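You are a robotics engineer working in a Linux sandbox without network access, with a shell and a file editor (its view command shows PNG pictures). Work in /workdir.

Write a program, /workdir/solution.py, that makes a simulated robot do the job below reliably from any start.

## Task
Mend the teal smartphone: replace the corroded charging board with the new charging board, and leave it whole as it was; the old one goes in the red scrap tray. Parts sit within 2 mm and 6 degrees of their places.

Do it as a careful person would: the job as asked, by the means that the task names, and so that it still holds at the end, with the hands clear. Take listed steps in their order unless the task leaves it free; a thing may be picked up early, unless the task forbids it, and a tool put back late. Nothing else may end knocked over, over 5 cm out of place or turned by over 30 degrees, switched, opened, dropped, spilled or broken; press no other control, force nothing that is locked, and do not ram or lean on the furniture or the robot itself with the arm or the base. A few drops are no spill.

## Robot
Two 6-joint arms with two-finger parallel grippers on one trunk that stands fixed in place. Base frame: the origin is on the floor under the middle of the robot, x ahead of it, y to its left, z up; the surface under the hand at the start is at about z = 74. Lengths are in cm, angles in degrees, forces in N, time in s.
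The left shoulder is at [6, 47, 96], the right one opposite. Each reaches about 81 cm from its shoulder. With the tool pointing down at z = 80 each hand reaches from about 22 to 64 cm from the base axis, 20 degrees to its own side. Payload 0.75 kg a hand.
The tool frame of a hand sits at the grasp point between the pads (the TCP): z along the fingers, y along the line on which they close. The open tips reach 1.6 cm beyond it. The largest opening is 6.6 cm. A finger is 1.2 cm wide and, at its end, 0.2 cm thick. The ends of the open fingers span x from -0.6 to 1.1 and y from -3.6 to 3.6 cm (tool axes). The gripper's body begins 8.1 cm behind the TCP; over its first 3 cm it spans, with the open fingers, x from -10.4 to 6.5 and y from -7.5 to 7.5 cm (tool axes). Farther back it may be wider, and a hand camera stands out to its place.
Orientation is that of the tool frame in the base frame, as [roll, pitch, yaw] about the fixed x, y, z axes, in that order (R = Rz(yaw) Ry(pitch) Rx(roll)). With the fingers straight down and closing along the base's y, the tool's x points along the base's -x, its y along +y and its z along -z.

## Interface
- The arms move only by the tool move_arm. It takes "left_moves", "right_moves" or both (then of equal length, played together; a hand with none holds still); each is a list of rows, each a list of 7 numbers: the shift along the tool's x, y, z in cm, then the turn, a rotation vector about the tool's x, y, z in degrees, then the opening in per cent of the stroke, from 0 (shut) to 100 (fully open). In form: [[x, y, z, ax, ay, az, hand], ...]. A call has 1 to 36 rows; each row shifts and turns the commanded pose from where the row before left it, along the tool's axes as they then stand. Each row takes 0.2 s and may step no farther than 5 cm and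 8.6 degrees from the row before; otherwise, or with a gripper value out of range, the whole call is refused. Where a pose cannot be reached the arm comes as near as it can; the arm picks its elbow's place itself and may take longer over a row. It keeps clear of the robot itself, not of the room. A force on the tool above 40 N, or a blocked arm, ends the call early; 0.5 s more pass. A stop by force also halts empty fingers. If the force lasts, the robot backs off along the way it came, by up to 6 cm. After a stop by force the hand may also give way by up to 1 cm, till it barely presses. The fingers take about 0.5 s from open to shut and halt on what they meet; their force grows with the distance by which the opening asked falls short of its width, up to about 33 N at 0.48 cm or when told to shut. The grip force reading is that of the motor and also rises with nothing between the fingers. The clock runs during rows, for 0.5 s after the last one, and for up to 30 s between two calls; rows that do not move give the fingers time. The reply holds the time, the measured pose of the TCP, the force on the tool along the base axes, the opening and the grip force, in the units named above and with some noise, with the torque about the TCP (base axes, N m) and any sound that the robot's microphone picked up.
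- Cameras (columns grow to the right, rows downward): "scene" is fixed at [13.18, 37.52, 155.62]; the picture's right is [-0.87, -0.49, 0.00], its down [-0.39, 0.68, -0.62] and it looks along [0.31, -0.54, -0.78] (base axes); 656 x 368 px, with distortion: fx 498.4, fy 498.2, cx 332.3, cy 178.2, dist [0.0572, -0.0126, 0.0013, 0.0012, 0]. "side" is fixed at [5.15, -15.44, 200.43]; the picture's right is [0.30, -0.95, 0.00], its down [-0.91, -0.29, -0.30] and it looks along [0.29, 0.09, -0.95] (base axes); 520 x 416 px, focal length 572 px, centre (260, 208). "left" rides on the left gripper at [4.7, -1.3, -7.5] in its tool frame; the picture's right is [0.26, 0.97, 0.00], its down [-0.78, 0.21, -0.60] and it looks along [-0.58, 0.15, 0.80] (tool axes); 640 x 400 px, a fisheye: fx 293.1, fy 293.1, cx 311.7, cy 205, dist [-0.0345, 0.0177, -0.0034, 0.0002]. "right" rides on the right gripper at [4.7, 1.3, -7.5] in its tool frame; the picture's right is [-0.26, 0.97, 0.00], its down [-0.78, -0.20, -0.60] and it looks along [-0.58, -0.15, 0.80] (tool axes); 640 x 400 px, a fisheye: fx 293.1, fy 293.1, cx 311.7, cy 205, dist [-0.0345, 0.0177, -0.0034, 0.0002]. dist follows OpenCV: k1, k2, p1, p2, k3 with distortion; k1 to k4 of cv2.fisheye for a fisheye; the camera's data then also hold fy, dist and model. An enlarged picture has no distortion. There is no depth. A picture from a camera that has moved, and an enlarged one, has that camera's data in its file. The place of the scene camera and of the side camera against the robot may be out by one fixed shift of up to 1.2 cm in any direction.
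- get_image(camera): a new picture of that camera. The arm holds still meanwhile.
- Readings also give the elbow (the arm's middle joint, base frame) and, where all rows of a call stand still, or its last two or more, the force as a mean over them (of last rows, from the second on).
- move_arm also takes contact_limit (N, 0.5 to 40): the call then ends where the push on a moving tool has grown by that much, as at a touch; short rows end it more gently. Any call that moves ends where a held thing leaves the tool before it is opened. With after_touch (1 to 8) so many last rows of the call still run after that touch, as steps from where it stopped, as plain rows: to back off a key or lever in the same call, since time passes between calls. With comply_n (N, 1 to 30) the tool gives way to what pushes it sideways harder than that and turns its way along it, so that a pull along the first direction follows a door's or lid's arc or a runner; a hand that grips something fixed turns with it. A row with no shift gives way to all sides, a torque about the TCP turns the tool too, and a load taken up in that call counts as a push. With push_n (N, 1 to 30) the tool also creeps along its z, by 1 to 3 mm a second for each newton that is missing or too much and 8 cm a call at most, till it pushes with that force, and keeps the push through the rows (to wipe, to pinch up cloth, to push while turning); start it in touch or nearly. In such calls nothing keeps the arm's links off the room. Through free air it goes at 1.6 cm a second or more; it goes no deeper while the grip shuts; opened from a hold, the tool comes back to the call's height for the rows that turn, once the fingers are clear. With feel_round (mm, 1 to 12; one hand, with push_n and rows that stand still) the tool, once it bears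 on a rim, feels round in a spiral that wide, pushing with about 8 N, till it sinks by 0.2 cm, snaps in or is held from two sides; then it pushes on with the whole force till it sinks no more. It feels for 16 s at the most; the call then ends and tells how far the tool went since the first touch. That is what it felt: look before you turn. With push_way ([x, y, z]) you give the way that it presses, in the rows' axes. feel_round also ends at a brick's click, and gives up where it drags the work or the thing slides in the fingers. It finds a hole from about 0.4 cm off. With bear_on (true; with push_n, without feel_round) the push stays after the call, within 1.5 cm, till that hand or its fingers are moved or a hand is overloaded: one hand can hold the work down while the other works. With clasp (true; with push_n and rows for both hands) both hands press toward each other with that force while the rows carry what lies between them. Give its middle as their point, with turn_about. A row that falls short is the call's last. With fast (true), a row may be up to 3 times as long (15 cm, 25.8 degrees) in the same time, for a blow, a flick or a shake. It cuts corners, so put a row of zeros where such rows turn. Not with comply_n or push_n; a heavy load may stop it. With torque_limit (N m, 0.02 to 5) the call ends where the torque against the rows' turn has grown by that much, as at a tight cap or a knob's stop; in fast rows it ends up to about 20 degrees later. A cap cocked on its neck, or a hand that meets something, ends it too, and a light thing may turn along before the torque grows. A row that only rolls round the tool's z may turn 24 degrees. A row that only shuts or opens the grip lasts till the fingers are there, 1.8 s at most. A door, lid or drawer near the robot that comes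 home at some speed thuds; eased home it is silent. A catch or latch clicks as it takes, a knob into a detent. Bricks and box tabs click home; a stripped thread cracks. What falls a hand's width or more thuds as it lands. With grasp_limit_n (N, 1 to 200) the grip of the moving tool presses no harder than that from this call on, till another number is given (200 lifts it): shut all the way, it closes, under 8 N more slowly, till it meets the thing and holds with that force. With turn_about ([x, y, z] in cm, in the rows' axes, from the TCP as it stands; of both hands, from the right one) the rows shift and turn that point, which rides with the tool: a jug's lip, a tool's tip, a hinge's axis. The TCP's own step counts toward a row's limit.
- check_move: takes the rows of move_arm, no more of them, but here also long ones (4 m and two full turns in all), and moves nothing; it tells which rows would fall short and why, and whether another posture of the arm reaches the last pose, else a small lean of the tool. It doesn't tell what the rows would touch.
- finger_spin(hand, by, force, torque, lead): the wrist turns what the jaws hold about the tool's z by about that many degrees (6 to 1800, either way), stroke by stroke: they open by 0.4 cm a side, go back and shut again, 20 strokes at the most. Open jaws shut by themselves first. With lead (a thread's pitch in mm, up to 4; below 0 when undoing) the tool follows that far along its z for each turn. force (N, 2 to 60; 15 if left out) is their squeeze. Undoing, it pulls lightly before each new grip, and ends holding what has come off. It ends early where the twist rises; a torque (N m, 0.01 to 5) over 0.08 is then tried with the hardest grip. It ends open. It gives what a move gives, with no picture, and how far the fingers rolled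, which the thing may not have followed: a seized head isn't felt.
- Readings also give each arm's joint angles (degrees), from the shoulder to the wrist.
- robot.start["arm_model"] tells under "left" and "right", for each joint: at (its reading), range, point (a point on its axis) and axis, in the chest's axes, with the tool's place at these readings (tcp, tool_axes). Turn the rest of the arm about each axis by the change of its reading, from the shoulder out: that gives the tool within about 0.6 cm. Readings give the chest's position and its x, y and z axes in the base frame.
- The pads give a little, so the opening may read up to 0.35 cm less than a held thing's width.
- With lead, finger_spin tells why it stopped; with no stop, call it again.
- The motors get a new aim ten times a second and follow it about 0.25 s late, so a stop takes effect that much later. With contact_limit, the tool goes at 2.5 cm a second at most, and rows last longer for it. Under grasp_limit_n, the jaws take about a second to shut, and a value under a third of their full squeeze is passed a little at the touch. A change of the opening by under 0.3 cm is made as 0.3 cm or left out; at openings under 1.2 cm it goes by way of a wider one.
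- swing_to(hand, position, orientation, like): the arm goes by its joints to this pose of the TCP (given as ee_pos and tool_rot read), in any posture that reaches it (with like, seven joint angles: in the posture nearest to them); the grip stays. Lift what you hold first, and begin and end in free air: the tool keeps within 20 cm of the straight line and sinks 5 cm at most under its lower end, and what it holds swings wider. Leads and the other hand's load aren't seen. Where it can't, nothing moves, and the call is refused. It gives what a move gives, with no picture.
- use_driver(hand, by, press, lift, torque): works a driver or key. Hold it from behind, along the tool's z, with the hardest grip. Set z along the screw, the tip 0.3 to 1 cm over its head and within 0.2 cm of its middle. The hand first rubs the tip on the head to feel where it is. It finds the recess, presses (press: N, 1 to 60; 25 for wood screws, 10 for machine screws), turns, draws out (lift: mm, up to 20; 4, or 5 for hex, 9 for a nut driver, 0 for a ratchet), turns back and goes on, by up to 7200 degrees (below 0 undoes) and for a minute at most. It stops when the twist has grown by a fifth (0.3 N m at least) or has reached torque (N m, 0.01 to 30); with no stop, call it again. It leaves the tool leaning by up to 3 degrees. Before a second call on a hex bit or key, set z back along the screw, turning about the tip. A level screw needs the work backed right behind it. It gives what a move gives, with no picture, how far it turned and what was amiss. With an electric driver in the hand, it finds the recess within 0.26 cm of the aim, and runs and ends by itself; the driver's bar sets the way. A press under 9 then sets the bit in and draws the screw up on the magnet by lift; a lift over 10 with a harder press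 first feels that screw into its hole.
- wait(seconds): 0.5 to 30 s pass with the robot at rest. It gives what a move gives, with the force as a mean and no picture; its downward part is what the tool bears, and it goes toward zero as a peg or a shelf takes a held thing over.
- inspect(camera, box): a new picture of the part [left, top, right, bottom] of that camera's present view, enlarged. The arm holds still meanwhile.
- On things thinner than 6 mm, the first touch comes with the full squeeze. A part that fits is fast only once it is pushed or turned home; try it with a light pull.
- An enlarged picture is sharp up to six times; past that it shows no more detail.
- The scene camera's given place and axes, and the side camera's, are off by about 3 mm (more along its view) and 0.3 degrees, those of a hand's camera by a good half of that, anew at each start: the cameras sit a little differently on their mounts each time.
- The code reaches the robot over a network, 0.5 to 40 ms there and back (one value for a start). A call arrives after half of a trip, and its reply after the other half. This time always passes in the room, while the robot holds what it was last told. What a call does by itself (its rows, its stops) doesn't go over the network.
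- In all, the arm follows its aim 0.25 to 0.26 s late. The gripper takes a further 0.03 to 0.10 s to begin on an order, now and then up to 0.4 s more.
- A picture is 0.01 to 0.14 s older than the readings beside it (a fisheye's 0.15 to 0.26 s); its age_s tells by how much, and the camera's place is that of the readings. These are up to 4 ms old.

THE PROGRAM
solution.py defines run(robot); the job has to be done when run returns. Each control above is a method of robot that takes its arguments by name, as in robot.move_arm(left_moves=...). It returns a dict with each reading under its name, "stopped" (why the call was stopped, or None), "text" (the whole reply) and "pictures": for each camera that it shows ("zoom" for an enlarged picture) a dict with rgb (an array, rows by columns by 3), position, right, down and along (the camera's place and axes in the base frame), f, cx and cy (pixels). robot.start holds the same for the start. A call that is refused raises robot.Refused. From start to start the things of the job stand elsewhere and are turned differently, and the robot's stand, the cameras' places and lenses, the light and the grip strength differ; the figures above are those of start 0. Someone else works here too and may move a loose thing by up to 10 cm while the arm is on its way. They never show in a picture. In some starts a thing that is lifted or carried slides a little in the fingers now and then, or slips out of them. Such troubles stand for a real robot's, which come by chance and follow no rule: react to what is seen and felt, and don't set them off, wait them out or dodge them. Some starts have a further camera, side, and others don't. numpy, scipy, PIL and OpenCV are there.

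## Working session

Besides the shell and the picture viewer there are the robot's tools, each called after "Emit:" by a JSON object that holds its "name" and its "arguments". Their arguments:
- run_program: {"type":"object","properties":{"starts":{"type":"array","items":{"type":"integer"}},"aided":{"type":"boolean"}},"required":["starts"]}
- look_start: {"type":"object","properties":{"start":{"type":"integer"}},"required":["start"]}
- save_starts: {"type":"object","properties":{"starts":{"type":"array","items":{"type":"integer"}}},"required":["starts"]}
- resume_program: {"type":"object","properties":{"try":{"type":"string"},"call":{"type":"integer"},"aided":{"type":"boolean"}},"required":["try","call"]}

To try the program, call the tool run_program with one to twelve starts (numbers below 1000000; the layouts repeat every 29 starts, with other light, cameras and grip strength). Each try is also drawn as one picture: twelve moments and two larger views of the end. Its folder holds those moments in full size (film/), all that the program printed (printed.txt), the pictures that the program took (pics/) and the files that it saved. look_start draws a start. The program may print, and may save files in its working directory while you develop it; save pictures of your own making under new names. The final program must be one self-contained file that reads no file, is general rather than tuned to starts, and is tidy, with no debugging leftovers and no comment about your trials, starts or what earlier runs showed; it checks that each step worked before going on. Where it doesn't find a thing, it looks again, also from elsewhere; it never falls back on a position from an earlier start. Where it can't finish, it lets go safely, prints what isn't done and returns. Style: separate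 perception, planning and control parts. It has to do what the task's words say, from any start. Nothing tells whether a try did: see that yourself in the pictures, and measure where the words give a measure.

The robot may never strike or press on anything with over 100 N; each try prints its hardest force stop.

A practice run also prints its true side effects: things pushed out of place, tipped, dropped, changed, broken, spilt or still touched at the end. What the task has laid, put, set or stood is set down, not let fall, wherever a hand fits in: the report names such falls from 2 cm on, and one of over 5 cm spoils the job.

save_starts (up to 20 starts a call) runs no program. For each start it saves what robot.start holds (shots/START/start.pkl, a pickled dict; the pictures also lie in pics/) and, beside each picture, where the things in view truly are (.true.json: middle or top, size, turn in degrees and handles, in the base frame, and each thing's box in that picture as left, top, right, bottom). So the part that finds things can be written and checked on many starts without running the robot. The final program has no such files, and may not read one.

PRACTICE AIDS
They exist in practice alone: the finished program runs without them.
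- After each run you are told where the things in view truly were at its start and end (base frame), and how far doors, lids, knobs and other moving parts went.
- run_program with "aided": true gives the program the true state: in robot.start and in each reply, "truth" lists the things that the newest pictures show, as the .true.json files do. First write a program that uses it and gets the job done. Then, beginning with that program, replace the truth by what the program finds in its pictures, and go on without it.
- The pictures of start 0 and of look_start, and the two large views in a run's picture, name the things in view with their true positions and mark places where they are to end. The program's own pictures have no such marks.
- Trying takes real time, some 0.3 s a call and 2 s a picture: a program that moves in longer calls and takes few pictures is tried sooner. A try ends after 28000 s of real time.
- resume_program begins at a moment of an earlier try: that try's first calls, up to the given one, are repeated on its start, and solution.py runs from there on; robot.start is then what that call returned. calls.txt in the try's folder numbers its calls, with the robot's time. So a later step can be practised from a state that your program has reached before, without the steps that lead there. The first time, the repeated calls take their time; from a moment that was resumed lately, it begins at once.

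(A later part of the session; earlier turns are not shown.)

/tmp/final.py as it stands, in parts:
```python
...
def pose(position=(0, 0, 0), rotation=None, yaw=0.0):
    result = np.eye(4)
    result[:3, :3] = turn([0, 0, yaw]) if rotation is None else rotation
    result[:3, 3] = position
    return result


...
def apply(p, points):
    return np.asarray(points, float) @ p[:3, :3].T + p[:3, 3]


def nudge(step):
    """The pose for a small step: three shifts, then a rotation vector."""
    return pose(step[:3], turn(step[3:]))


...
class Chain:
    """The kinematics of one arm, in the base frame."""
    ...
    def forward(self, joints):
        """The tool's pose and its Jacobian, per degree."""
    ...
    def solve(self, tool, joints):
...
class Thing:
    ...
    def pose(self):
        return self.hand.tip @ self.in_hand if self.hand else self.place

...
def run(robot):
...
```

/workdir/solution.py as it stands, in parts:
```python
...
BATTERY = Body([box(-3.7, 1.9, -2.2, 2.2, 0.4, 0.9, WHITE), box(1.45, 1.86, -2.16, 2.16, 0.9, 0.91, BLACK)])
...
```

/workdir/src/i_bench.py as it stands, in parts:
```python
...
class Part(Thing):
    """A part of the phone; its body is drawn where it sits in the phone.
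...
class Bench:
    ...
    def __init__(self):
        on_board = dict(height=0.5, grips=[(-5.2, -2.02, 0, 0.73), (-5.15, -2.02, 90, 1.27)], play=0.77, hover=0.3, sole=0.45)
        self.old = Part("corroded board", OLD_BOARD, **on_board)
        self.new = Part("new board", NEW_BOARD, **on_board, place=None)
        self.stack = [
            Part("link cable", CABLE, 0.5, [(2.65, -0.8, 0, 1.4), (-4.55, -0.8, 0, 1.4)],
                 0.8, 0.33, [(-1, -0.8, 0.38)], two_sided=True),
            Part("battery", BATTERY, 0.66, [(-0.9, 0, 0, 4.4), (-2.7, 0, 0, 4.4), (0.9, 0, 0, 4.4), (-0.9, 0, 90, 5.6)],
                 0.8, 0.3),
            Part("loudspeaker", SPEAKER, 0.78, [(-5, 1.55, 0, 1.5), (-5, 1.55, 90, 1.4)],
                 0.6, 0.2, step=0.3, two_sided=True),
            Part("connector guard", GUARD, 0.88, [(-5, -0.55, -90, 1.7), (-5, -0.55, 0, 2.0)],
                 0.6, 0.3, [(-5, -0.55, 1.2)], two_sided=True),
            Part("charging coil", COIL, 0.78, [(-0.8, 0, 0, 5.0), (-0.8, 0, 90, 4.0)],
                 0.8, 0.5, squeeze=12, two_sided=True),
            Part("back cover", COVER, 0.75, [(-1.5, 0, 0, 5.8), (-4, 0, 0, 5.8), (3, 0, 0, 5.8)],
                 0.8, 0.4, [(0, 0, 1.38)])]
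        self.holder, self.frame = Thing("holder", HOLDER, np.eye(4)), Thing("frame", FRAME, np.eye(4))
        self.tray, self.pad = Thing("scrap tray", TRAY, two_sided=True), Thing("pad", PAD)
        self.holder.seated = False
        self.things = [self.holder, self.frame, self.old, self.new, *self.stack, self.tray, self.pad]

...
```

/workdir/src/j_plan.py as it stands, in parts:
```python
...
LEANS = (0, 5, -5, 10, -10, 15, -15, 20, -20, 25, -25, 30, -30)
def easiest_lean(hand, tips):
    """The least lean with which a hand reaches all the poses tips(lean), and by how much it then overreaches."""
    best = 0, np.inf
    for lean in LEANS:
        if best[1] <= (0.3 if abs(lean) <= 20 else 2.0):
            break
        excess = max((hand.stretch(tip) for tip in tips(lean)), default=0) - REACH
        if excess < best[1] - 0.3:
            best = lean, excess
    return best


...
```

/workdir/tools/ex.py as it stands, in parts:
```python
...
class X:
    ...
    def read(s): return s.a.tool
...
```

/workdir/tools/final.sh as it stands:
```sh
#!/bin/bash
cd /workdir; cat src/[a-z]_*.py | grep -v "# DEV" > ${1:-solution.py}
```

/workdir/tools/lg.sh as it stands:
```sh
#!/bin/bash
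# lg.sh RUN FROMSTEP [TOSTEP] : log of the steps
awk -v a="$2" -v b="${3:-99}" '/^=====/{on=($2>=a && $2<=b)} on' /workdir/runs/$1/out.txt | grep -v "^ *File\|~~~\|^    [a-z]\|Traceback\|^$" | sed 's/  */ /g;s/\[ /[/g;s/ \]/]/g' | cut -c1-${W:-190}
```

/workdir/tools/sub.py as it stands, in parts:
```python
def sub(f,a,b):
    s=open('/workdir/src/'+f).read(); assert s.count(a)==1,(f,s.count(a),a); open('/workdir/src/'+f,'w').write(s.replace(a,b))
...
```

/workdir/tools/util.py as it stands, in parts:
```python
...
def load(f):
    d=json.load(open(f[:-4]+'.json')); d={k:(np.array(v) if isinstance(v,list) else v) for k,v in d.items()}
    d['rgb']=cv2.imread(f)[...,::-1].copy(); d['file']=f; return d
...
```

```bash
cd /workdir && tools/lg.sh 038_start163 6 6 | head -30;  tools/lg.sh 038_start164 2 2 | head -30; grep -n -B12 -A6 "passed its limit" runs/038_start157/out.txt | cut -c1-200 | head -40; tools/lg.sh 038_start160 14 14;  tools/lg.sh 038_start156 10 10
```

```text
===== 6 take out the link cable call 171 real 367 cpu 34
178 pick link cable 0.71 [0.04 -0.07 -0.66] | l tip [2.8 -0.87 1.34] F [-7. 10. 4.] gap 2.19 off [0.2 0.4]
181 pick link cable 0.0 [0.06 0.04 0.06] | l tip [2.77 -0.77 0.61] F [-11. 14. 6.] gap 2.19 off [0. 0.9]
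182 relaxed [0.03 -0.01 -0.11]
183 !! ['heard: pop'] None
183 grip 20 0 0.8 [-0.04 -0.08 -0.07] | l tip [2.87 -0.89 0.74] F [2. -4. 1.] gap 1.27 off [-0.6 0.6]
184 lift 0.45 [0.02 -0.01 0.4]
185 lift 1.0 [0.11 -0.13 1.15]
189 spot check link cable 2941 0 7737
192 !! ['stopped in row 2 (left hand): the held thing left the tool; the commanded pose is now the measured one'] stopped in row 2 (left hand): the held thing left the tool; the commanded po
192 TROUBLE the left arm stopped: stopped in row 2 (left hand): the held thing left the tool; the commanded pose is now the measured one
FAILED raceback (most recent call last):
ValueError: operands could not be broadcast together with shapes (2,) (3,) 
 T cable -4.7,19.9,-1.2 y0 t0 z-1.4
===== 2 take out the charging coil call 46 real 187 cpu 27
56 pick charging coil 0.78 [0. 0.02 -0.89] | r tip [-0.8 0.03 1.68] F [-8. -8. 0.] gap 5.8 off [-0.8 1.2]
61 pick charging coil 0.0 [-0.06 0.01 -0.06] | r tip [-0.74 0.02 0.86] F [18. 18. -5.] gap 5.8 off [-2. 0.9]
62 relaxed [0.02 -0.1 -0.03]
63 grip 0 0 0.8 [-0.03 -0.06 -0.04] | r tip [-0.77 -0.06 0.84] F [16. 14. 0.] gap 4.95 off [-1.4 0.6]
64 lift 0.45 [-0.02 0.06 0.5]
65 !! ['stopped in row 3 (right hand): the held thing left the tool; the commanded pose is now the measured one'] stopped in row 3 (right hand): the held thing left the tool; the commanded p
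65 TROUBLE the right arm stopped: stopped in row 3 (right hand): the held thing left the tool; the commanded pose is now the measured one
FAILED raceback (most recent call last):
ValueError: operands could not be broadcast together with shapes (2,) (3,) 
73-170 set battery 0.05 | l tip [-12.71   7.87  -1.01] F [-4.  2. 11.] gap 4.28 off [ 1.4 -0.2]
74-176 resembles battery 0.77
75-176 lies battery [-12.78   7.87  -1.19] 0.13 0.17
76-   T battery -12.9,7.8,-1.2 y0 t0 z-1.4 | old -5,0,0.5 y0 t0 z0.3
77-===== 6 take out the link cable call 176 real 355 cpu 34
78-183 pick link cable 0.71 [-0.06  0.06 -0.54] | l tip [ 2.88 -0.75  1.22] F [-21.  24.   3.] gap 2.19 off [-0.1  0.8]
79-186 pick link cable 0.0 [-0.06  0.   -0.04] | l tip [ 2.88 -0.8   0.71] F [-6.  7.  5.] gap 2.19 off [0.  0.9]
80-187 relaxed [-0.06  0.   -0.03]
81-188   !! ['heard: pop'] None
82-188 grip 20 0 0.8 [-0.06  0.   -0.04] | l tip [ 2.88 -0.8   0.71] F [-11.  13.  -1.] gap 1.27 off [-0.6  0.5]
83-189   !! ['heard: snap'] None
84-189 lift 0.45 [-0.07  0.05  0.07]
85:190   !! ['stopped in row 3 (left hand): the force on the tool passed its limit at 40 N (the readings are from after the stop); the commanded pose is now the measured one'] stopped in row 3 (left h
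86:190 TROUBLE the left arm stopped: stopped in row 3 (left hand): the force on the tool passed its limit at 40 N (the readings are from after the stop); the commanded pose is now the measured one
87-191   !! ['heard: pop'] None
88-194 spot check link cable 2971 0 0
89-199 set link cable 0.05 | l tip [-16.88   6.38  -0.94] F [-4.  8. 13.] gap 1.27 off [ 2.1 -0.2]
90-205 resembles link cable 0.94
91-205 lies link cable [-20.74   6.37  -0.99] -0.06 0.02
92-   T cable -21,6.2,-1.2 y0 t0 z-1.4
===== 14 fit the back cover call 517 real 862 cpu 56
521 resembles back cover 0.95
525 resembles back cover 0.88
525 pick back cover 1.07 [-0.09 -0.06 -1.06] | r tip [-18.45 -0.77 -0.01] F [0. -2. 5.] gap 6.57 off [0.4 0.2]
527 touch 0.04 | r tip [-18.61 -0.83 -1.32] F [1. 1. 11.] gap 6.57 off [1.1 0.2]
530 eased 0.0 [0.02 -0.11 0.2] | r tip [-18.6 -0.84 -1.32] F [3. 6. -6.] gap 6.57 off [-1.2 0.3]
531 grip 0 0 1.4 [0.01 -0.1 0.17] | r tip [-18.59 -0.83 -1.29] F [0. -0. 0.] gap 5.71 off [-1.2 0.3]
532 lift 0.45 [0.04 0.08 0.47]
533 lift 1.0 [0.06 0.05 1.]
537 fit#298 FRAME r0.1 0.00/0 [0. 0. 0.] [0. 0. 0.] 0.0s
537 seat back cover [0.03 0. 0.22 -0.73 -0.39 -0.13] ~ [-0.27 0.16 2.71]
540 fit#302 FRAME r0.1 0.00/0 [0. 0. 0.] [0. 0. 0.] 0.0s
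540 seat back cover [0.04 0. 0.23 -0.57 0.02 -0.12] ~ [0.11 0.06 0.77]
545 fit#306 FRAME r0.1 0.00/0 [0. 0. 0.] [0. 0. 0.] 0.0s
545 seat back cover [0.04 0. 0.24 -0.41 -0.01 -0.1] ~ [0.01 0.01 0.47] ~ [0.01 0.01 0.49]
552 fit#310 FRAME r0.1 0.00/0 [0. 0. 0.] [0. 0. 0.] 0.0s
552 side 180.0 1 [0. 0. 0.11] -0.21 0.11
555 side 90.0 2 [0.18 -0.01 0.22] -0.18 0.25
555 fit#316 COVER r0.2 0.49/435 [-0. 0. -0.] [0.3 -0.6 0.4] 0.0s
555 fit#317 COVER r0.2 0.50/298 [0. 0. 0.] [-0.5 -5.7 0.8] 0.0s
555 check back cover True 0.0 ~ [0.16 -0.07 -0.08]
 T cover 0,0,1.1 y0 t0 z0.6
555 TROUBLE the back cover did not drop into its seat
564 fit#325 FRAME r0.1 0.00/0 [0. 0. 0.] [0. 0. 0.] 0.0s
564 pick back cover 1.07 [-0.06 -0.02 -1.16] | r tip [-1.44 -0.02 2.01] F [-1. -0. 3.] gap 6.59 off [-0.3 1.]
569 fit#329 FRAME r0.1 0.00/0 [0. 0. 0.] [0. 0. 0.] 0.0s
569 pick back cover 0.0 [0.05 -0.1 0.11] | r tip [-1.54 -0.11 0.74] F [5. 4. -6.] gap 6.59 off [-2. 0.2]
574 fit#333 FRAME r0.1 0.00/0 [0. 0. 0.] [0. 0. 0.] 0.0s
574 pick back cover 0.0 [-0. 0.01 -0.02] | r tip [-1.5 -0. 0.88] F [13. 12. -5.] gap 6.59 off [-1.6 0.1]
575 relaxed [0.07 -0.08 -0.03]
576 grip 0 0 0.8 [0.12 0. -0.08] | r tip [-1.62 -0.01 0.94] F [4. 3. 0.] gap 5.71 off [-1.2 0.3]
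577 lift 0.45 [-0.03 -0.05 0.33]
578 lift 1.0 [-0.14 -0.18 0.74]
581 fit#337 FRAME r0.1 0.00/0 [0. 0. 0.] [0. 0. 0.] 0.0s
581 seat back cover [0.1 -0. -0.07 -0.08 0.05 0.32] ~ [-0.16 -0.03 2.74]
585 fit#341 FRAME r0.1 0.00/0 [0. 0. 0.] [0. 0. 0.] 0.0s
585 seat back cover [0.1 0. -0.07 -0.01 0.29 0.33] ~ [0.07 -0.07 0.87]
592 fit#345 FRAME r0.1 0.00/0 [0. 0. 0.] [0. 0. 0.] 0.0s
592 seat back cover [0.11 -0. -0.06 0.04 0.24 0.33] ~ [-0.09 0.06 0.44]
595 fit#349 FRAME r0.1 0.00/0 [0. 0. 0.] [0. 0. 0.] 0.0s
595 seat back cover [0.1 -0. -0.06 0.11 0.25 0.34] ~ [0.01 -0.03 0.44] ~ [0.08 0.04 0.54]
602 fit#353 FRAME r0.1 0.00/0 [0. 0. 0.] [0. 0. 0.] 0.0s
602 side 180.0 1 [-0.05 0.02 0.11] -0.05 0.14
605 side 90.0 2 [0.02 0. 0.2] -0.01 0.41
605 fit#360 COVER r0.2 0.60/339 [0. -0.01 0.] [-0.2 1.4 -0.4] 0.0s
605 check back cover True 0.0 ~ [0.01 -0.02 0.06]
613 press 5 [-0.06 -0.03 0.13] | r tip [0.23 -0.05 1.56] F [-8. -7. 9.] gap 0.0 off [0.8 0.6]
614 bear 1.5 | r tip [0.24 -0.04 1.53] F [1. 2. 16.] gap 0.0 off [1.5 1.4]
615 !! ['heard: snap'] None
615 bear 2.1 | r tip [0.3 -0.05 1.42] F [13. 12. 19.] gap 0.0 off [2.1 1.4]
615 pressed [0.01 -0.03 -0.01]
 T cover 0,0,0.9 y0 t0 z0.5
END call 616 real 995
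===== 10 fit the battery call 411 real 741 cpu 51
416 resembles battery 0.78
420 resembles battery 0.71
420 pick battery 0.7 [-0.02 0.04 -0.72] | r tip [-12.67 -19.3 -0.41] F [3. 3. 5.] gap 5.82 off [0.5 0.5]
423 touch 0.04 | r tip [-13.04 -19.46 -1.31] F [-7. -7. 14.] gap 5.81 off [1.7 0.2]
426 eased 0.06 [0.33 -0.15 0.16] | r tip [-13.03 -19.48 -1.25] F [1. -1. -8.] gap 5.82 off [-0.7 0.2]
430 touch 0.01 | r tip [-12.8 -19.41 -1.3] F [-6. -8. 18.] gap 5.84 off [1.7 0.3]
433 eased 0.05 [0.05 -0.07 0.17] | r tip [-12.77 -19.41 -1.25] F [2. 1. -3.] gap 5.82 off [-0.7 0.2]
434 grip 10 0 1.4 [0.02 -0.06 0.16] | r tip [-12.74 -19.4 -1.24] F [1. -0. 1.] gap 4.29 off [-0.7 0.3]
435 lift 0.45 [0.02 0.01 0.55]
436 lift 1.0 [0.01 -0.01 1.09]
440 seat battery [0.07 0. 0.15 -0.1 0.85 -0.14] ~ [-0.21 -0.17 1.85]
444 seat battery [0.07 0. 0.16 -0.17 0.87 -0.09] ~ [0.16 0.21 0.93]
451 seat battery [0.07 0. 0.16 -0.19 0.89 -0.13] ~ [-0.15 -0.07 0.32]
457 seat battery [0.07 0. 0.16 -0.18 0.86 -0.13] ~ [0.03 -0. 0.27] ~ [-0.02 -0.07 0.21]
464 side 180.0 1 [-0.04 -0.03 0.04] -0.04 0.55
467 side 90.0 2 [-0.05 -0.09 -0.01] 0.12 1.92
467 check battery True 3.39 ~ [-0.05 -0.01 0.11]
 T battery -0.9,-0.1,0.6 y0 t0 z0.4
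467 TROUBLE the battery did not drop into its seat
477 pick battery 0.7 [0.04 0.01 -0.75] | r tip [-0.88 -0.04 1.5] F [-1. -0. -9.] gap 5.18 off [-2.7 1.]
482 pick battery 0.0 [0.03 0.01 -0.07] | r tip [-0.88 -0.03 0.82] F [20. 20. -5.] gap 5.18 off [-2.2 0.7]
483 relaxed [0.04 0. -0.08]
484 grip 10 0 0.8 [0.02 0. -0.14] | r tip [-0.87 -0.04 0.89] F [-4. -6. 0.] gap 4.27 off [-1.6 0.8]
485 lift 0.45 [-0.01 -0.03 0.47]
486 lift 1.0 [-0.06 -0.03 1.07]
489 seat battery [0.05 0. -0.13 -0.58 0.51 -0.01] ~ [-0.12 0.04 2.34]
493 seat battery [0.05 0. -0.13 -0.66 0.5 -0.02] ~ [0.06 -0.09 0.67]
500 seat battery [0.05 0. -0.13 -0.7 0.2 -0.] ~ [0.08 0.02 0.42]
507 seat battery [0.05 0. -0.13 -0.74 0.12 0.] ~ [0.03 0.01 0.3] ~ [-0.03 -0.04 0.16]
514 side 180.0 1 [-0.04 -0.01 0.03] -0.09 0.56
517 side 90.0 2 [-0.05 0.01 0.05] -0.14 0.61
517 check battery True 0.0 ~ [-0.03 0. 0.03]
 T battery -0.9,0,0.6 y0 t0 z0.4
```

```bash
cd /workdir && cat /tmp/a2.py; echo; cat /tmp/b1.py; cat src/f_kin.py; python3 /tmp/a2.py 038_start158 138 164
```

```text
import pickle,glob,numpy as np,sys,re
np.set_printoptions(precision=2,suppress=True,linewidth=200)
D=pickle.load(open('/workdir/runs/'+sys.argv[1]+'/dev.pkl','rb'));a,b=map(int,sys.argv[2:4])
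for m in D['moves']:
    if a<=m['n']<=b:
        r=D['calls'][m['n']-1][2];s=m['side']
        print(m['n'],'want',m['path'][-1]-m['q'],'got',m['got']-m['q'],'off',m['off'][:4],'aim-q',(m['aim']-m['got'])[:4],'p',np.array(r[s+'_ee_pos']),m['F'].round(0))

import pickle,sys,numpy as np
np.set_printoptions(precision=2,suppress=True,linewidth=200)
D=pickle.load(open('/workdir/runs/'+sys.argv[1]+'/dev.pkl','rb'));n0=D['n']-len(D['calls'])
for i,c in enumerate(D['calls']):
    n=n0+i+1
    if int(sys.argv[2])<=n<=int(sys.argv[3]):
        side='right' if 'right_moves' in c[1] else 'left'
        r=c[2]
        if c[0]=='move_arm':
            rows=np.array(c[1][side+'_moves'])
            print(n,side[0],len(rows),'sum',rows[:,:6].sum(0),'op',round(rows[-1,6]),'pos',np.array(r[side+'_ee_pos']),'F',np.array(r[side+'_force']).round(),'gap',r[side+'_finger_gap'],'J',np.array(r[side+'_joint angles']),[l for l in r['text'].split('\n') if l.startswith('heard')])
        else: print(n,c[0])
# ----------------------------------------------------------------------------- control

class Chain:
    """The kinematics of one arm, in the base frame."""

    LIVE = [0, 1, 3, 4, 5, 6]

    def __init__(self, start, side):
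        model = start["arm_model"][side]
        chest = np.array(start["chest position"]).round(1)
        self.zero = np.array(model["at"])[self.LIVE]
        self.range = np.array(model["range"])[self.LIVE]
        self.points = np.array(model["point"])[self.LIVE] + chest
        self.axes = np.array(model["axis"])[self.LIVE]
        self.axes /= np.linalg.norm(self.axes, axis=1, keepdims=True)
        self.tool = pose(model["tcp"] + chest, Rotation.from_matrix(np.transpose(model["tool_axes"])).as_matrix())
        self.shoulder, self.wrist = self.points[1], apply(inverse(self.tool), self.points[4])

    def forward(self, joints):
        """The tool's pose and its Jacobian, per degree."""
        carried, axes, points = np.eye(4), [], []
        for axis, point, rotation in zip(self.axes, self.points, turn(self.axes * (joints - self.zero)[:, None])):
            axes.append(carried[:3, :3] @ axis)
            points.append(apply(carried, point))
            carried = carried @ pose(point - rotation @ point, rotation)
        tool = carried @ self.tool
        return tool, np.c_[np.radians(np.cross(axes, tool[:3, 3] - np.array(points))), axes].T

    def solve(self, tool, joints):
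        for _ in range(80):
            now, jacobian = self.forward(joints)
            step = np.linalg.solve(jacobian.T @ jacobian + 1e-5 * np.eye(6), jacobian.T @ miss(tool, now))
            joints = joints + step * min(1.0, 15 / (np.abs(step).max() + 1e-12))
            if np.abs(step).max() < 1e-4:
                break
        return joints

    def posture(self, tool):
        """The joint angles for a tool pose, found from the posture at the start."""
        heading = tool[:3, 3] - self.shoulder, self.tool[:3, 3] - self.shoulder
        guess = self.zero.copy()
        guess[0] += wrap(np.degrees(np.arctan2(*heading[0][1::-1]) - np.arctan2(*heading[1][1::-1]))) * self.axes[0, 2]
        guess[5] += yaw_of(tool @ inverse(self.forward(guess)[0])) * np.sign(self.axes[5, 2])
        joints = self.solve(tool, guess)
        joints[5] = self.range[5].mean() + wrap(joints[5] - self.range[5].mean())
        return joints

    def stretch(self, tool):
        """How far the wrist is from the shoulder with the tool at this pose."""
        return np.linalg.norm(apply(tool, self.wrist) - self.shoulder)

    def room(self, tool):
        """How much nearer to the trunk the gripper may still come from this pose."""
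        return apply(tool, self.wrist / 2)[0] - 23.6 - min(1.7, 3.4 * abs(tool[0, 1]))


def miss(goal, now):
    """The shift and the turn, along the outer axes, that lead from one pose to another."""
    return np.r_[goal[:3, 3] - now[:3, 3], turn_of(goal[:3, :3] @ now[:3, :3].T)]


139 want [-0.02  0.43  0.2   0.17 -0.95 -0.07] got [ 0.    0.04  0.18  0.13 -1.01  0.09] off [-0.02 -0.44  0.68 -0.24] aim-q [-0.07  0.35  0.84 -0.13] p [43.33  1.   78.09] [ 3. -4.  5.]
140 want [-0.02  0.31  0.17  0.04 -0.1  -0.14] got [ 0.02  0.24  0.06 -0.14 -0.17 -0.09] off [-0.03 -0.25  0.69 -0.22] aim-q [-0.1   0.23  0.91 -0.03] p [43.32  1.05 77.82] [ 5. -6.  5.]
141 want [-0.03  0.12  0.03  0.14  0.13 -0.03] got [-0.01  0.    0.7   0.03 -0.15 -0.05] off [-0.05 -0.21  0.74 -0.13] aim-q [-0.1  -0.03  0.13  0.04] p [43.14  1.29 77.45] [-1.  2.  1.]
144 want [-0.01 -0.1  -0.2   0.   -0.11  0.19] got [-0.    0.1  -0.79  0.15  0.4  -0.04] off [-0.06 -0.16  0.41 -0.08] aim-q [-0.08 -2.22  0.88 -0.22] p [43.24  1.09 77.76] [ 3. -4. -5.]
145 want [-0.01  0.07  0.03 -0.1   0.01  0.15] got [ 0.03 -0.12  0.07 -0.14  0.21  0.08] off [-0.06 -0.25  0.7  -0.15] aim-q [-0.13 -0.31  0.74 -0.17] p [43.21  1.15 77.85] [-14.  17.   2.]
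146 want [-0.03  0.15  0.05 -0.02 -0.28  0.12] got [-0.03  0.01  0.41  0.09 -0.86 -0.  ] off [-0.08 -0.16  0.68 -0.13] aim-q [-0.13  0.18  0.37 -0.24] p [43.25  1.07 77.64] [-12.  16.   2.]
150 want [ 0.03  0.09  0.07 -0.1   0.02  0.12] got [-0.01  0.01  0.22  0.14 -0.25 -0.03] off [ 0.   -0.09  0.5  -0.18] aim-q [ 0.08 -0.13  0.43 -0.47] p [43.23  1.08 77.67] [-5.  6.  2.]
154 want [ 0.01  0.12  0.08 -0.17 -0.34 -0.05] got [-0.   -0.05  0.15 -0.03 -0.4  -0.07] off [ 0.   -0.06  0.43 -0.3 ] aim-q [ 0.03  0.17  0.46 -0.52] p [43.24  1.09 77.8 ] [-1.  2.  4.]
155 want [ 0.01  0.1   0.07 -0.15 -0.07  0.03] got [ 0.05 -0.1   0.21 -0.45  0.08  0.23] off [ 0.01  0.03  0.39 -0.37] aim-q [-0.02  0.16  0.37 -0.14] p [43.26  1.22 77.81] [ 6. -6.  2.]
156 want [-0.01  0.11  0.04  0.2  -0.32 -0.11] got [ 0.01  0.13 -0.16  0.14 -0.12 -0.04] off [-0.01  0.12  0.32 -0.23] aim-q [-0.04  0.17  0.57 -0.09] p [43.26  1.12 77.76] [-5.  7.  3.]
160 want [-0.02  0.08  0.08  0.02 -0.3  -0.16] got [-0.02 -0.03  0.23  0.02 -0.72 -0.1 ] off [ 0.    0.12  0.43 -0.19] aim-q [-0.03  0.11  0.33 -0.18] p [43.3   1.05 77.73] [  7. -10.   3.]
```

```bash
cd /workdir && tools/final.sh /tmp/final.py && cat > /tmp/c1.py <<'E'
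import pickle,sys,glob,re,numpy as np
np.set_printoptions(precision=2,suppress=True,linewidth=220)
exec(open('/tmp/final.py').read())
def trace(run):
    D=pickle.load(open(run+'/dev.pkl','rb'));st=pickle.load(open('/workdir/shots/%d/start.pkl'%(int(run.split('start')[-1])%29),'rb'))
    ch={s:Chain(st,s) for s in('left','right')};out=[];aim={};q={}
    mv={(m['n']):m for m in D.get('moves',[])}
    for i,(name,k,r) in enumerate(D['calls']):
        n=i+1
        for s in ch:
            if s+'_ee_pos' not in r: continue
            tool=pose(r[s+'_ee_pos'],Rotation.from_euler('xyz',r[s+'_tool_rot'],degrees=True).as_matrix())
            rows=k.get(s+'_moves')
            if rows is None and name!='wait' and s in q: continue
            j=ch[s].solve(tool,np.array(r[s+'_joint angles'])[Chain.LIVE])
            a0=aim.get(s)
            if rows is not None and a0 is not None:
                A=a0
                for row in rows: A=A@nudge(np.array(row[:6]))
                aim[s]=A
            if n in mv and mv[n]['side']==s: aim[s]=ch[s].forward(mv[n]['aim'])[0]
            if r.get('stopped') and rows is not None: aim[s]=tool
            if a0 is not None and s in q:
                out.append(dict(n=n,s=s,name=name,rows=rows,q0=q[s],q1=j,a0=ch[s].solve(a0,q[s]),a1=ch[s].solve(aim[s],j),z0=ch[s].forward(q[s])[0][2,3],z1=tool[2,3],p0=ch[s].forward(q[s])[0][:3,3],p1=tool[:3,3],follow=n in mv,F=np.array(r[s+'_force']),t=r['time_s'],hr=np.linalg.norm((apply(tool,ch[s].wrist)-ch[s].shoulder)[:2]),off=mv[n]['off'] if n in mv else None))
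            q[s]=j
    return out
if __name__=='__main__':
    for e in trace('/workdir/runs/'+sys.argv[1]):
        if int(sys.argv[2])<=e['n']<=int(sys.argv[3]) and (e['rows'] is not None or e['s'][0]==sys.argv[4]):
            print(e['n'],e['name'][:4],'F' if e['follow'] else ' ','da',(e['a1']-e['a0'])[:5],'dq',(e['q1']-e['q0'])[:5],'a-q',(e['a1']-e['q1'])[:5],'dz %.2f'%(e['z1']-e['z0']),'hr %.0f'%e['hr'])
E
python3 /tmp/c1.py 038_start158 138 164 l; python3 /tmp/c1.py 038_start156 154 176 r;python3 /tmp/c1.py 038_start159 157 164 l
```

```text
139 move F da [-0.06  1.44  0.39  0.07 -1.52] dq [ 0.    0.04  0.18  0.13 -1.01] a-q [-0.07  0.36  0.83 -0.13 -0.45] dz -0.12 hr 58
140 move F da [-0.01  0.12  0.13 -0.04 -0.03] dq [ 0.02  0.24  0.06 -0.14 -0.17] a-q [-0.1   0.23  0.9  -0.02 -0.31] dz -0.27 hr 58
141 move F da [-0.01 -0.25 -0.08  0.1   0.43] dq [-0.01  0.    0.7   0.03 -0.15] a-q [-0.1  -0.02  0.11  0.04  0.27] dz -0.37 hr 57
142 wait   da [ 0. -0.  0. -0. -0.] dq [ 0.   -0.01 -0.    0.    0.01] a-q [-0.1  -0.01  0.11  0.04  0.26] dz 0.01 hr 57
144 move F da [ 0.01 -2.11 -0.04 -0.11 -0.6 ] dq [-0.    0.1  -0.79  0.15  0.4 ] a-q [-0.08 -2.22  0.86 -0.22 -0.75] dz 0.30 hr 58
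145 move F da [-0.01  1.79 -0.07 -0.09  0.45] dq [ 0.03 -0.12  0.07 -0.14  0.21] a-q [-0.13 -0.31  0.72 -0.17 -0.5 ] dz 0.09 hr 58
146 move F da [-0.03  0.51  0.04  0.02 -0.41] dq [-0.03  0.01  0.41  0.09 -0.86] a-q [-0.13  0.19  0.35 -0.24 -0.06] dz -0.21 hr 57
147 wait   da [ 0.  0. -0.  0.  0.] dq [-0.   -0.    0.02 -0.01 -0.01] a-q [-0.13  0.19  0.33 -0.23 -0.05] dz -0.01 hr 57
149 move   da [ 0.08 -0.68  0.13  0.03 -0.04] dq [-0.03  0.04 -0.43  0.04  0.52] a-q [-0.02 -0.53  0.89 -0.24 -0.61] dz 0.17 hr 58
150 move F da [ 0.09  0.41 -0.26 -0.09  0.57] dq [-0.01  0.02  0.22  0.14 -0.25] a-q [ 0.08 -0.13  0.41 -0.47  0.2 ] dz -0.13 hr 58
151 wait   da [-0. -0.  0. -0. -0.] dq [ 0.02  0.09 -0.16 -0.07  0.15] a-q [ 0.05 -0.22  0.57 -0.41  0.05] dz -0.01 hr 58
153 move   da [-0.03 -0.41 -0.14  0.08 -0.02] dq [ 0.01 -0.01 -0.32 -0.03  0.7 ] a-q [ 0.01 -0.62  0.75 -0.3  -0.66] dz 0.16 hr 58
154 move F da [ 0.02  0.75 -0.15 -0.25  0.09] dq [-0.   -0.05  0.15 -0.03 -0.4 ] a-q [ 0.03  0.18  0.45 -0.52 -0.17] dz -0.02 hr 58
155 move F da [ 0.   -0.12  0.12 -0.07 -0.  ] dq [ 0.05 -0.1   0.21 -0.45  0.08] a-q [-0.02  0.16  0.36 -0.14 -0.25] dz 0.01 hr 58
156 move F da [-0.01  0.14  0.03  0.19 -0.34] dq [ 0.01  0.13 -0.16  0.14 -0.12] a-q [-0.04  0.17  0.55 -0.09 -0.47] dz -0.05 hr 58
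157 wait   da [ 0. -0.  0. -0. -0.] dq [ 0.01  0.03 -0.05  0.    0.01] a-q [-0.05  0.14  0.6  -0.09 -0.48] dz -0.01 hr 58
159 move   da [ 0.03 -0.52 -0.16 -0.07  0.26] dq [ 0.01  0.04 -0.21  0.03  0.47] a-q [-0.03 -0.42  0.65 -0.19 -0.69] dz 0.06 hr 58
160 move F da [-0.02  0.5  -0.11  0.04  0.05] dq [-0.02 -0.03  0.23  0.02 -0.72] a-q [-0.03  0.11  0.31 -0.18  0.08] dz -0.08 hr 58
161 wait   da [-0.  0. -0.  0.  0.] dq [-0.   -0.04  0.14 -0.   -0.1 ] a-q [-0.02  0.15  0.17 -0.17  0.18] dz -0.03 hr 58
163 move   da [ 0.02 -0.5   0.13 -0.01 -0.05] dq [ 0.01  0.13 -0.73 -0.02  0.97] a-q [-0.02 -0.48  1.03 -0.17 -0.84] dz 0.23 hr 58
164 move   da [-0.  0. -0.  0.  0.] dq [-0.   -0.09  0.23  0.05 -0.36] a-q [-0.01 -0.39  0.8  -0.21 -0.48] dz -0.02 hr 58
155 move F da [-0.01  1.09  0.31  0.07 -1.22] dq [ 0.    0.86 -0.04  0.04 -0.9 ] a-q [ 0.04  0.08  1.04  0.25 -1.02] dz -0.84 hr 57
156 wait   da [-0.  0. -0.  0.  0.] dq [ 0.01 -0.04  0.16 -0.02 -0.26] a-q [ 0.03  0.12  0.88  0.27 -0.76] dz -0.03 hr 57
158 move   da [-0.02 -0.72 -0.15 -0.08  0.04] dq [ 0.02  0.07 -0.77  0.02  0.7 ] a-q [-0.01 -0.68  1.5   0.17 -1.43] dz 0.31 hr 57
159 move F da [-0.06  0.48 -0.4   0.09  0.99] dq [-0.02  0.   -0.01  0.1   0.21] a-q [-0.05 -0.2   1.11  0.16 -0.65] dz -0.01 hr 57
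160 move F da [-0.    0.08  0.15 -0.02 -0.36] dq [ 0.   -0.02  0.09 -0.   -0.06] a-q [-0.05 -0.1   1.17  0.14 -0.95] dz -0.02 hr 57
161 move F da [-0.01 -0.04  0.17 -0.   -0.09] dq [-0.01  0.07  0.44 -0.   -0.38] a-q [-0.05 -0.21  0.9   0.14 -0.65] dz -0.30 hr 57
162 wait   da [ 0. -0.  0. -0. -0.] dq [-0.02  0.06 -0.05  0.09  0.05] a-q [-0.02 -0.27  0.95  0.05 -0.7 ] dz -0.04 hr 57
164 move F da [-0.03 -1.99  0.    0.05  0.07] dq [ 0.   -0.03  0.04  0.01  0.13] a-q [-0.05 -2.22  0.91  0.1  -0.76] dz 0.00 hr 57
165 move F da [-0.    0.01 -0.03 -0.03 -0.28] dq [-0.   -0.13  0.33  0.03 -0.69] a-q [-0.06 -2.08  0.55  0.04 -0.34] dz -0.01 hr 57
166 move F da [-0.01 -0.22  0.16 -0.06  0.4 ] dq [-0.04 -0.25  0.49  0.16 -0.11] a-q [-0.03 -2.05  0.22 -0.18  0.17] dz -0.01 hr 57
167 wait   da [-0.  0. -0.  0.  0.] dq [-0.01 -0.03 -0.    0.    0.03] a-q [-0.02 -2.02  0.22 -0.18  0.14] dz 0.03 hr 57
169 move F da [ 0.01  0.05  0.18 -0.17 -0.56] dq [-0.01  0.04 -0.14 -0.08  0.04] a-q [ 0.   -2.01  0.54 -0.27 -0.46] dz 0.04 hr 57
170 move F da [ 0.02  0.07  0.04 -0.05  0.16] dq [ 0.04 -0.17  0.46 -0.56 -0.34] a-q [-0.01 -1.78  0.12  0.24  0.04] dz -0.04 hr 57
171 move F da [ 0.   -0.23  0.07  0.25 -0.3 ] dq [-0.02  0.04 -0.18  0.22 -0.08] a-q [ 0.01 -2.04  0.37  0.27 -0.18] dz 0.05 hr 57
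172 wait   da [-0.  0. -0.  0.  0.] dq [ 0.01 -0.01 -0.05  0.    0.05] a-q [-0.   -2.04  0.42  0.27 -0.23] dz 0.03 hr 57
174 move   da [ 0.    0.52 -0.07 -0.09  0.08] dq [ 0.   -0.06  0.08 -0.   -0.02] a-q [-0.   -1.46  0.27  0.18 -0.13] dz 0.02 hr 57
175 move   da [-0. -0.  0. -0. -0.] dq [ 0.03 -0.08 -0.33  0.09  0.49] a-q [-0.03 -1.37  0.6   0.09 -0.62] dz 0.24 hr 57
176 move   da [-0.  0. -0.  0.  0.] dq [ 0.   -0.01 -0.15 -0.07  0.09] a-q [-0.03 -1.37  0.75  0.16 -0.72] dz 0.09 hr 57
158 move F da [ 0.09  0.52  0.25 -0.08 -0.75] dq [-0.01  0.35  0.24 -0.01 -0.74] a-q [ 0.12  0.5   0.4   0.51 -0.27] dz -0.46 hr 55
159 move F da [ 0.04 -0.44 -0.08  0.06  0.39] dq [ 0.06  0.11 -0.09 -0.02  0.48] a-q [ 0.11 -0.05  0.41  0.59 -0.36] dz -0.07 hr 55
160 wait   da [-0. -0.  0.  0. -0.] dq [ 0.01  0.03 -0.07 -0.    0.03] a-q [ 0.1  -0.09  0.48  0.59 -0.4 ] dz 0.00 hr 55
162 move   da [-0.05 -0.44 -0.16 -0.06  0.07] dq [-0.    0.02 -0.14 -0.    0.12] a-q [ 0.04 -0.54  0.45  0.53 -0.45] dz 0.05 hr 55
163 move   da [-0.1   0.52 -0.76 -0.65  0.43] dq [-0.06 -0.02 -0.31 -0.12 -0.02] a-q [-0.  0. -0. -0.  0.] dz 0.17 hr 55
164 move   da [-0. -0.  0.  0. -0.] dq [ 0.   -0.02  0.07  0.   -0.04] a-q [-0.    0.02 -0.07 -0.    0.04] dz -0.01 hr 55
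```

```bash
cd /workdir && cat > /tmp/c2.py <<'E'
import sys;sys.argv=['x']
exec(open('/tmp/c1.py').read().split("if __name__")[0])
E=[]
for run in sorted(glob.glob('/workdir/runs/03[78]_*')):
    T=trace(run)
    L=open(run+'/out.txt').read()
    rel={int(x) for x in re.findall(r'^(\d+) relaxed',L,re.M)};gr={int(x) for x in re.findall(r'^(\d+) grip',L,re.M)}
    last={}
    for e in T:
        e['run']=run[-12:]
        k='follow' if e['follow'] else 'wait' if e['name']=='wait' else 'grip' if e['n'] in gr else 'relax' if e['n'] in rel else 'other'
        if e['rows'] is not None: last['s']=e['s']
        if e['s']!=last.get('s'): continue
        e['k']=k;E.append(e)
pickle.dump(E,open('/tmp/E.pkl','wb'))
for k in('wait','relax','grip'):
    for lo,hi in((30,45),(45,50),(50,53),(53,55),(55,56),(56,57),(57,58),(58,62)):
        S=[e for e in E if e['k']==k and lo<=e['hr']<hi]
        if S: print(k,lo,hi,len(S),'dq rms',np.sqrt(np.mean([(e['q1']-e['q0'])**2 for e in S],0)),'mean',np.mean([(e['q1']-e['q0']) for e in S],0)[1:3],'dz',np.mean([e['z1']-e['z0'] for e in S]).round(2),np.std([e['z1']-e['z0'] for e in S]).round(2))
E
python3 /tmp/c2.py
```

```text
wait 30 45 200 dq rms [0.02 0.03 0.06 0.07 0.06 0.07] mean [-0.01 -0.01] dz 0.01 0.03
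wait 45 50 74 dq rms [0.02 0.03 0.07 0.05 0.08 0.06] mean [-0.   -0.02] dz 0.01 0.03
wait 50 53 57 dq rms [0.02 0.05 0.09 0.05 0.1  0.05] mean [-0.01  0.01] dz 0.01 0.03
wait 53 55 104 dq rms [0.02 0.04 0.07 0.04 0.06 0.03] mean [-0.   -0.01] dz 0.01 0.03
wait 55 56 159 dq rms [0.02 0.04 0.08 0.04 0.07 0.04] mean [-0.   -0.01] dz 0.0 0.02
wait 56 57 333 dq rms [0.02 0.04 0.08 0.04 0.07 0.05] mean [ 0.01 -0.02] dz 0.0 0.03
wait 57 58 144 dq rms [0.02 0.06 0.11 0.04 0.09 0.06] mean [ 0.01 -0.03] dz 0.0 0.03
wait 58 62 12 dq rms [0.02 0.06 0.1  0.04 0.09 0.04] mean [ 0.04 -0.07] dz -0.0 0.02
relax 50 53 3 dq rms [0.02 0.03 0.06 0.04 0.19 0.07] mean [-0.03  0.05] dz -0.0 0.01
relax 53 55 3 dq rms [0.02 0.06 0.13 0.05 0.24 0.03] mean [-0.04  0.08] dz 0.0 0.02
relax 55 56 14 dq rms [0.01 0.04 0.09 0.07 0.12 0.07] mean [ 0.01 -0.01] dz -0.0 0.02
relax 56 57 42 dq rms [0.02 0.04 0.11 0.09 0.22 0.06] mean [-0.01  0.01] dz 0.0 0.05
relax 57 58 26 dq rms [0.02 0.07 0.27 0.09 0.33 0.05] mean [-0.01 -0.07] dz 0.04 0.09
relax 58 62 3 dq rms [0.04 0.02 0.23 0.13 0.21 0.08] mean [ 0.01 -0.15] dz 0.06 0.08
grip 30 45 71 dq rms [0.05 0.05 0.06 0.24 0.11 0.29] mean [-0.03 -0.  ] dz 0.02 0.03
grip 45 50 27 dq rms [0.04 0.07 0.08 0.18 0.17 0.2 ] mean [-0.04  0.01] dz 0.03 0.04
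grip 50 53 18 dq rms [0.04 0.05 0.07 0.06 0.12 0.08] mean [-0.03  0.03] dz 0.01 0.01
grip 53 55 23 dq rms [0.04 0.04 0.13 0.1  0.22 0.17] mean [-0.01 -0.04] dz 0.03 0.06
grip 55 56 36 dq rms [0.04 0.08 0.15 0.1  0.14 0.1 ] mean [ 0.   -0.02] dz 0.01 0.04
grip 56 57 75 dq rms [0.03 0.05 0.13 0.09 0.19 0.09] mean [-0.03  0.03] dz 0.01 0.04
grip 57 58 39 dq rms [0.04 0.06 0.19 0.1  0.26 0.12] mean [-0.03 -0.  ] dz 0.03 0.09
grip 58 62 6 dq rms [0.03 0.11 0.25 0.24 0.16 0.32] mean [-0.04  0.05] dz 0.03 0.03
```

```bash
cd /workdir && python3 - <<'E'
exec(open('tools/sub.py').read())
sub('j_plan.py','''    """The least lean with which a hand reaches all the poses tips(lean), and by how much it then overreaches."""
    best = 0, np.inf
    for lean in LEANS:
        if best[1] <= (0.3 if abs(lean) <= 20 else 2.0):
''','''    """The least lean with which a hand reaches all the poses tips(lean) at ease, and by how much it then overreaches."""
    best = 0, np.inf
    for lean in LEANS:
        if best[1] <= np.interp(abs(lean), [15, 20, 25], [-0.7, 0.3, 2.0]):
''')
sub('i_bench.py','Part("battery", BATTERY, 0.66,','Part("battery", BATTERY, 0.63,')
E
tools/mk.sh; python3 -c "import ast;ast.parse(open('solution.py').read())"
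```

```text
(no output)
```

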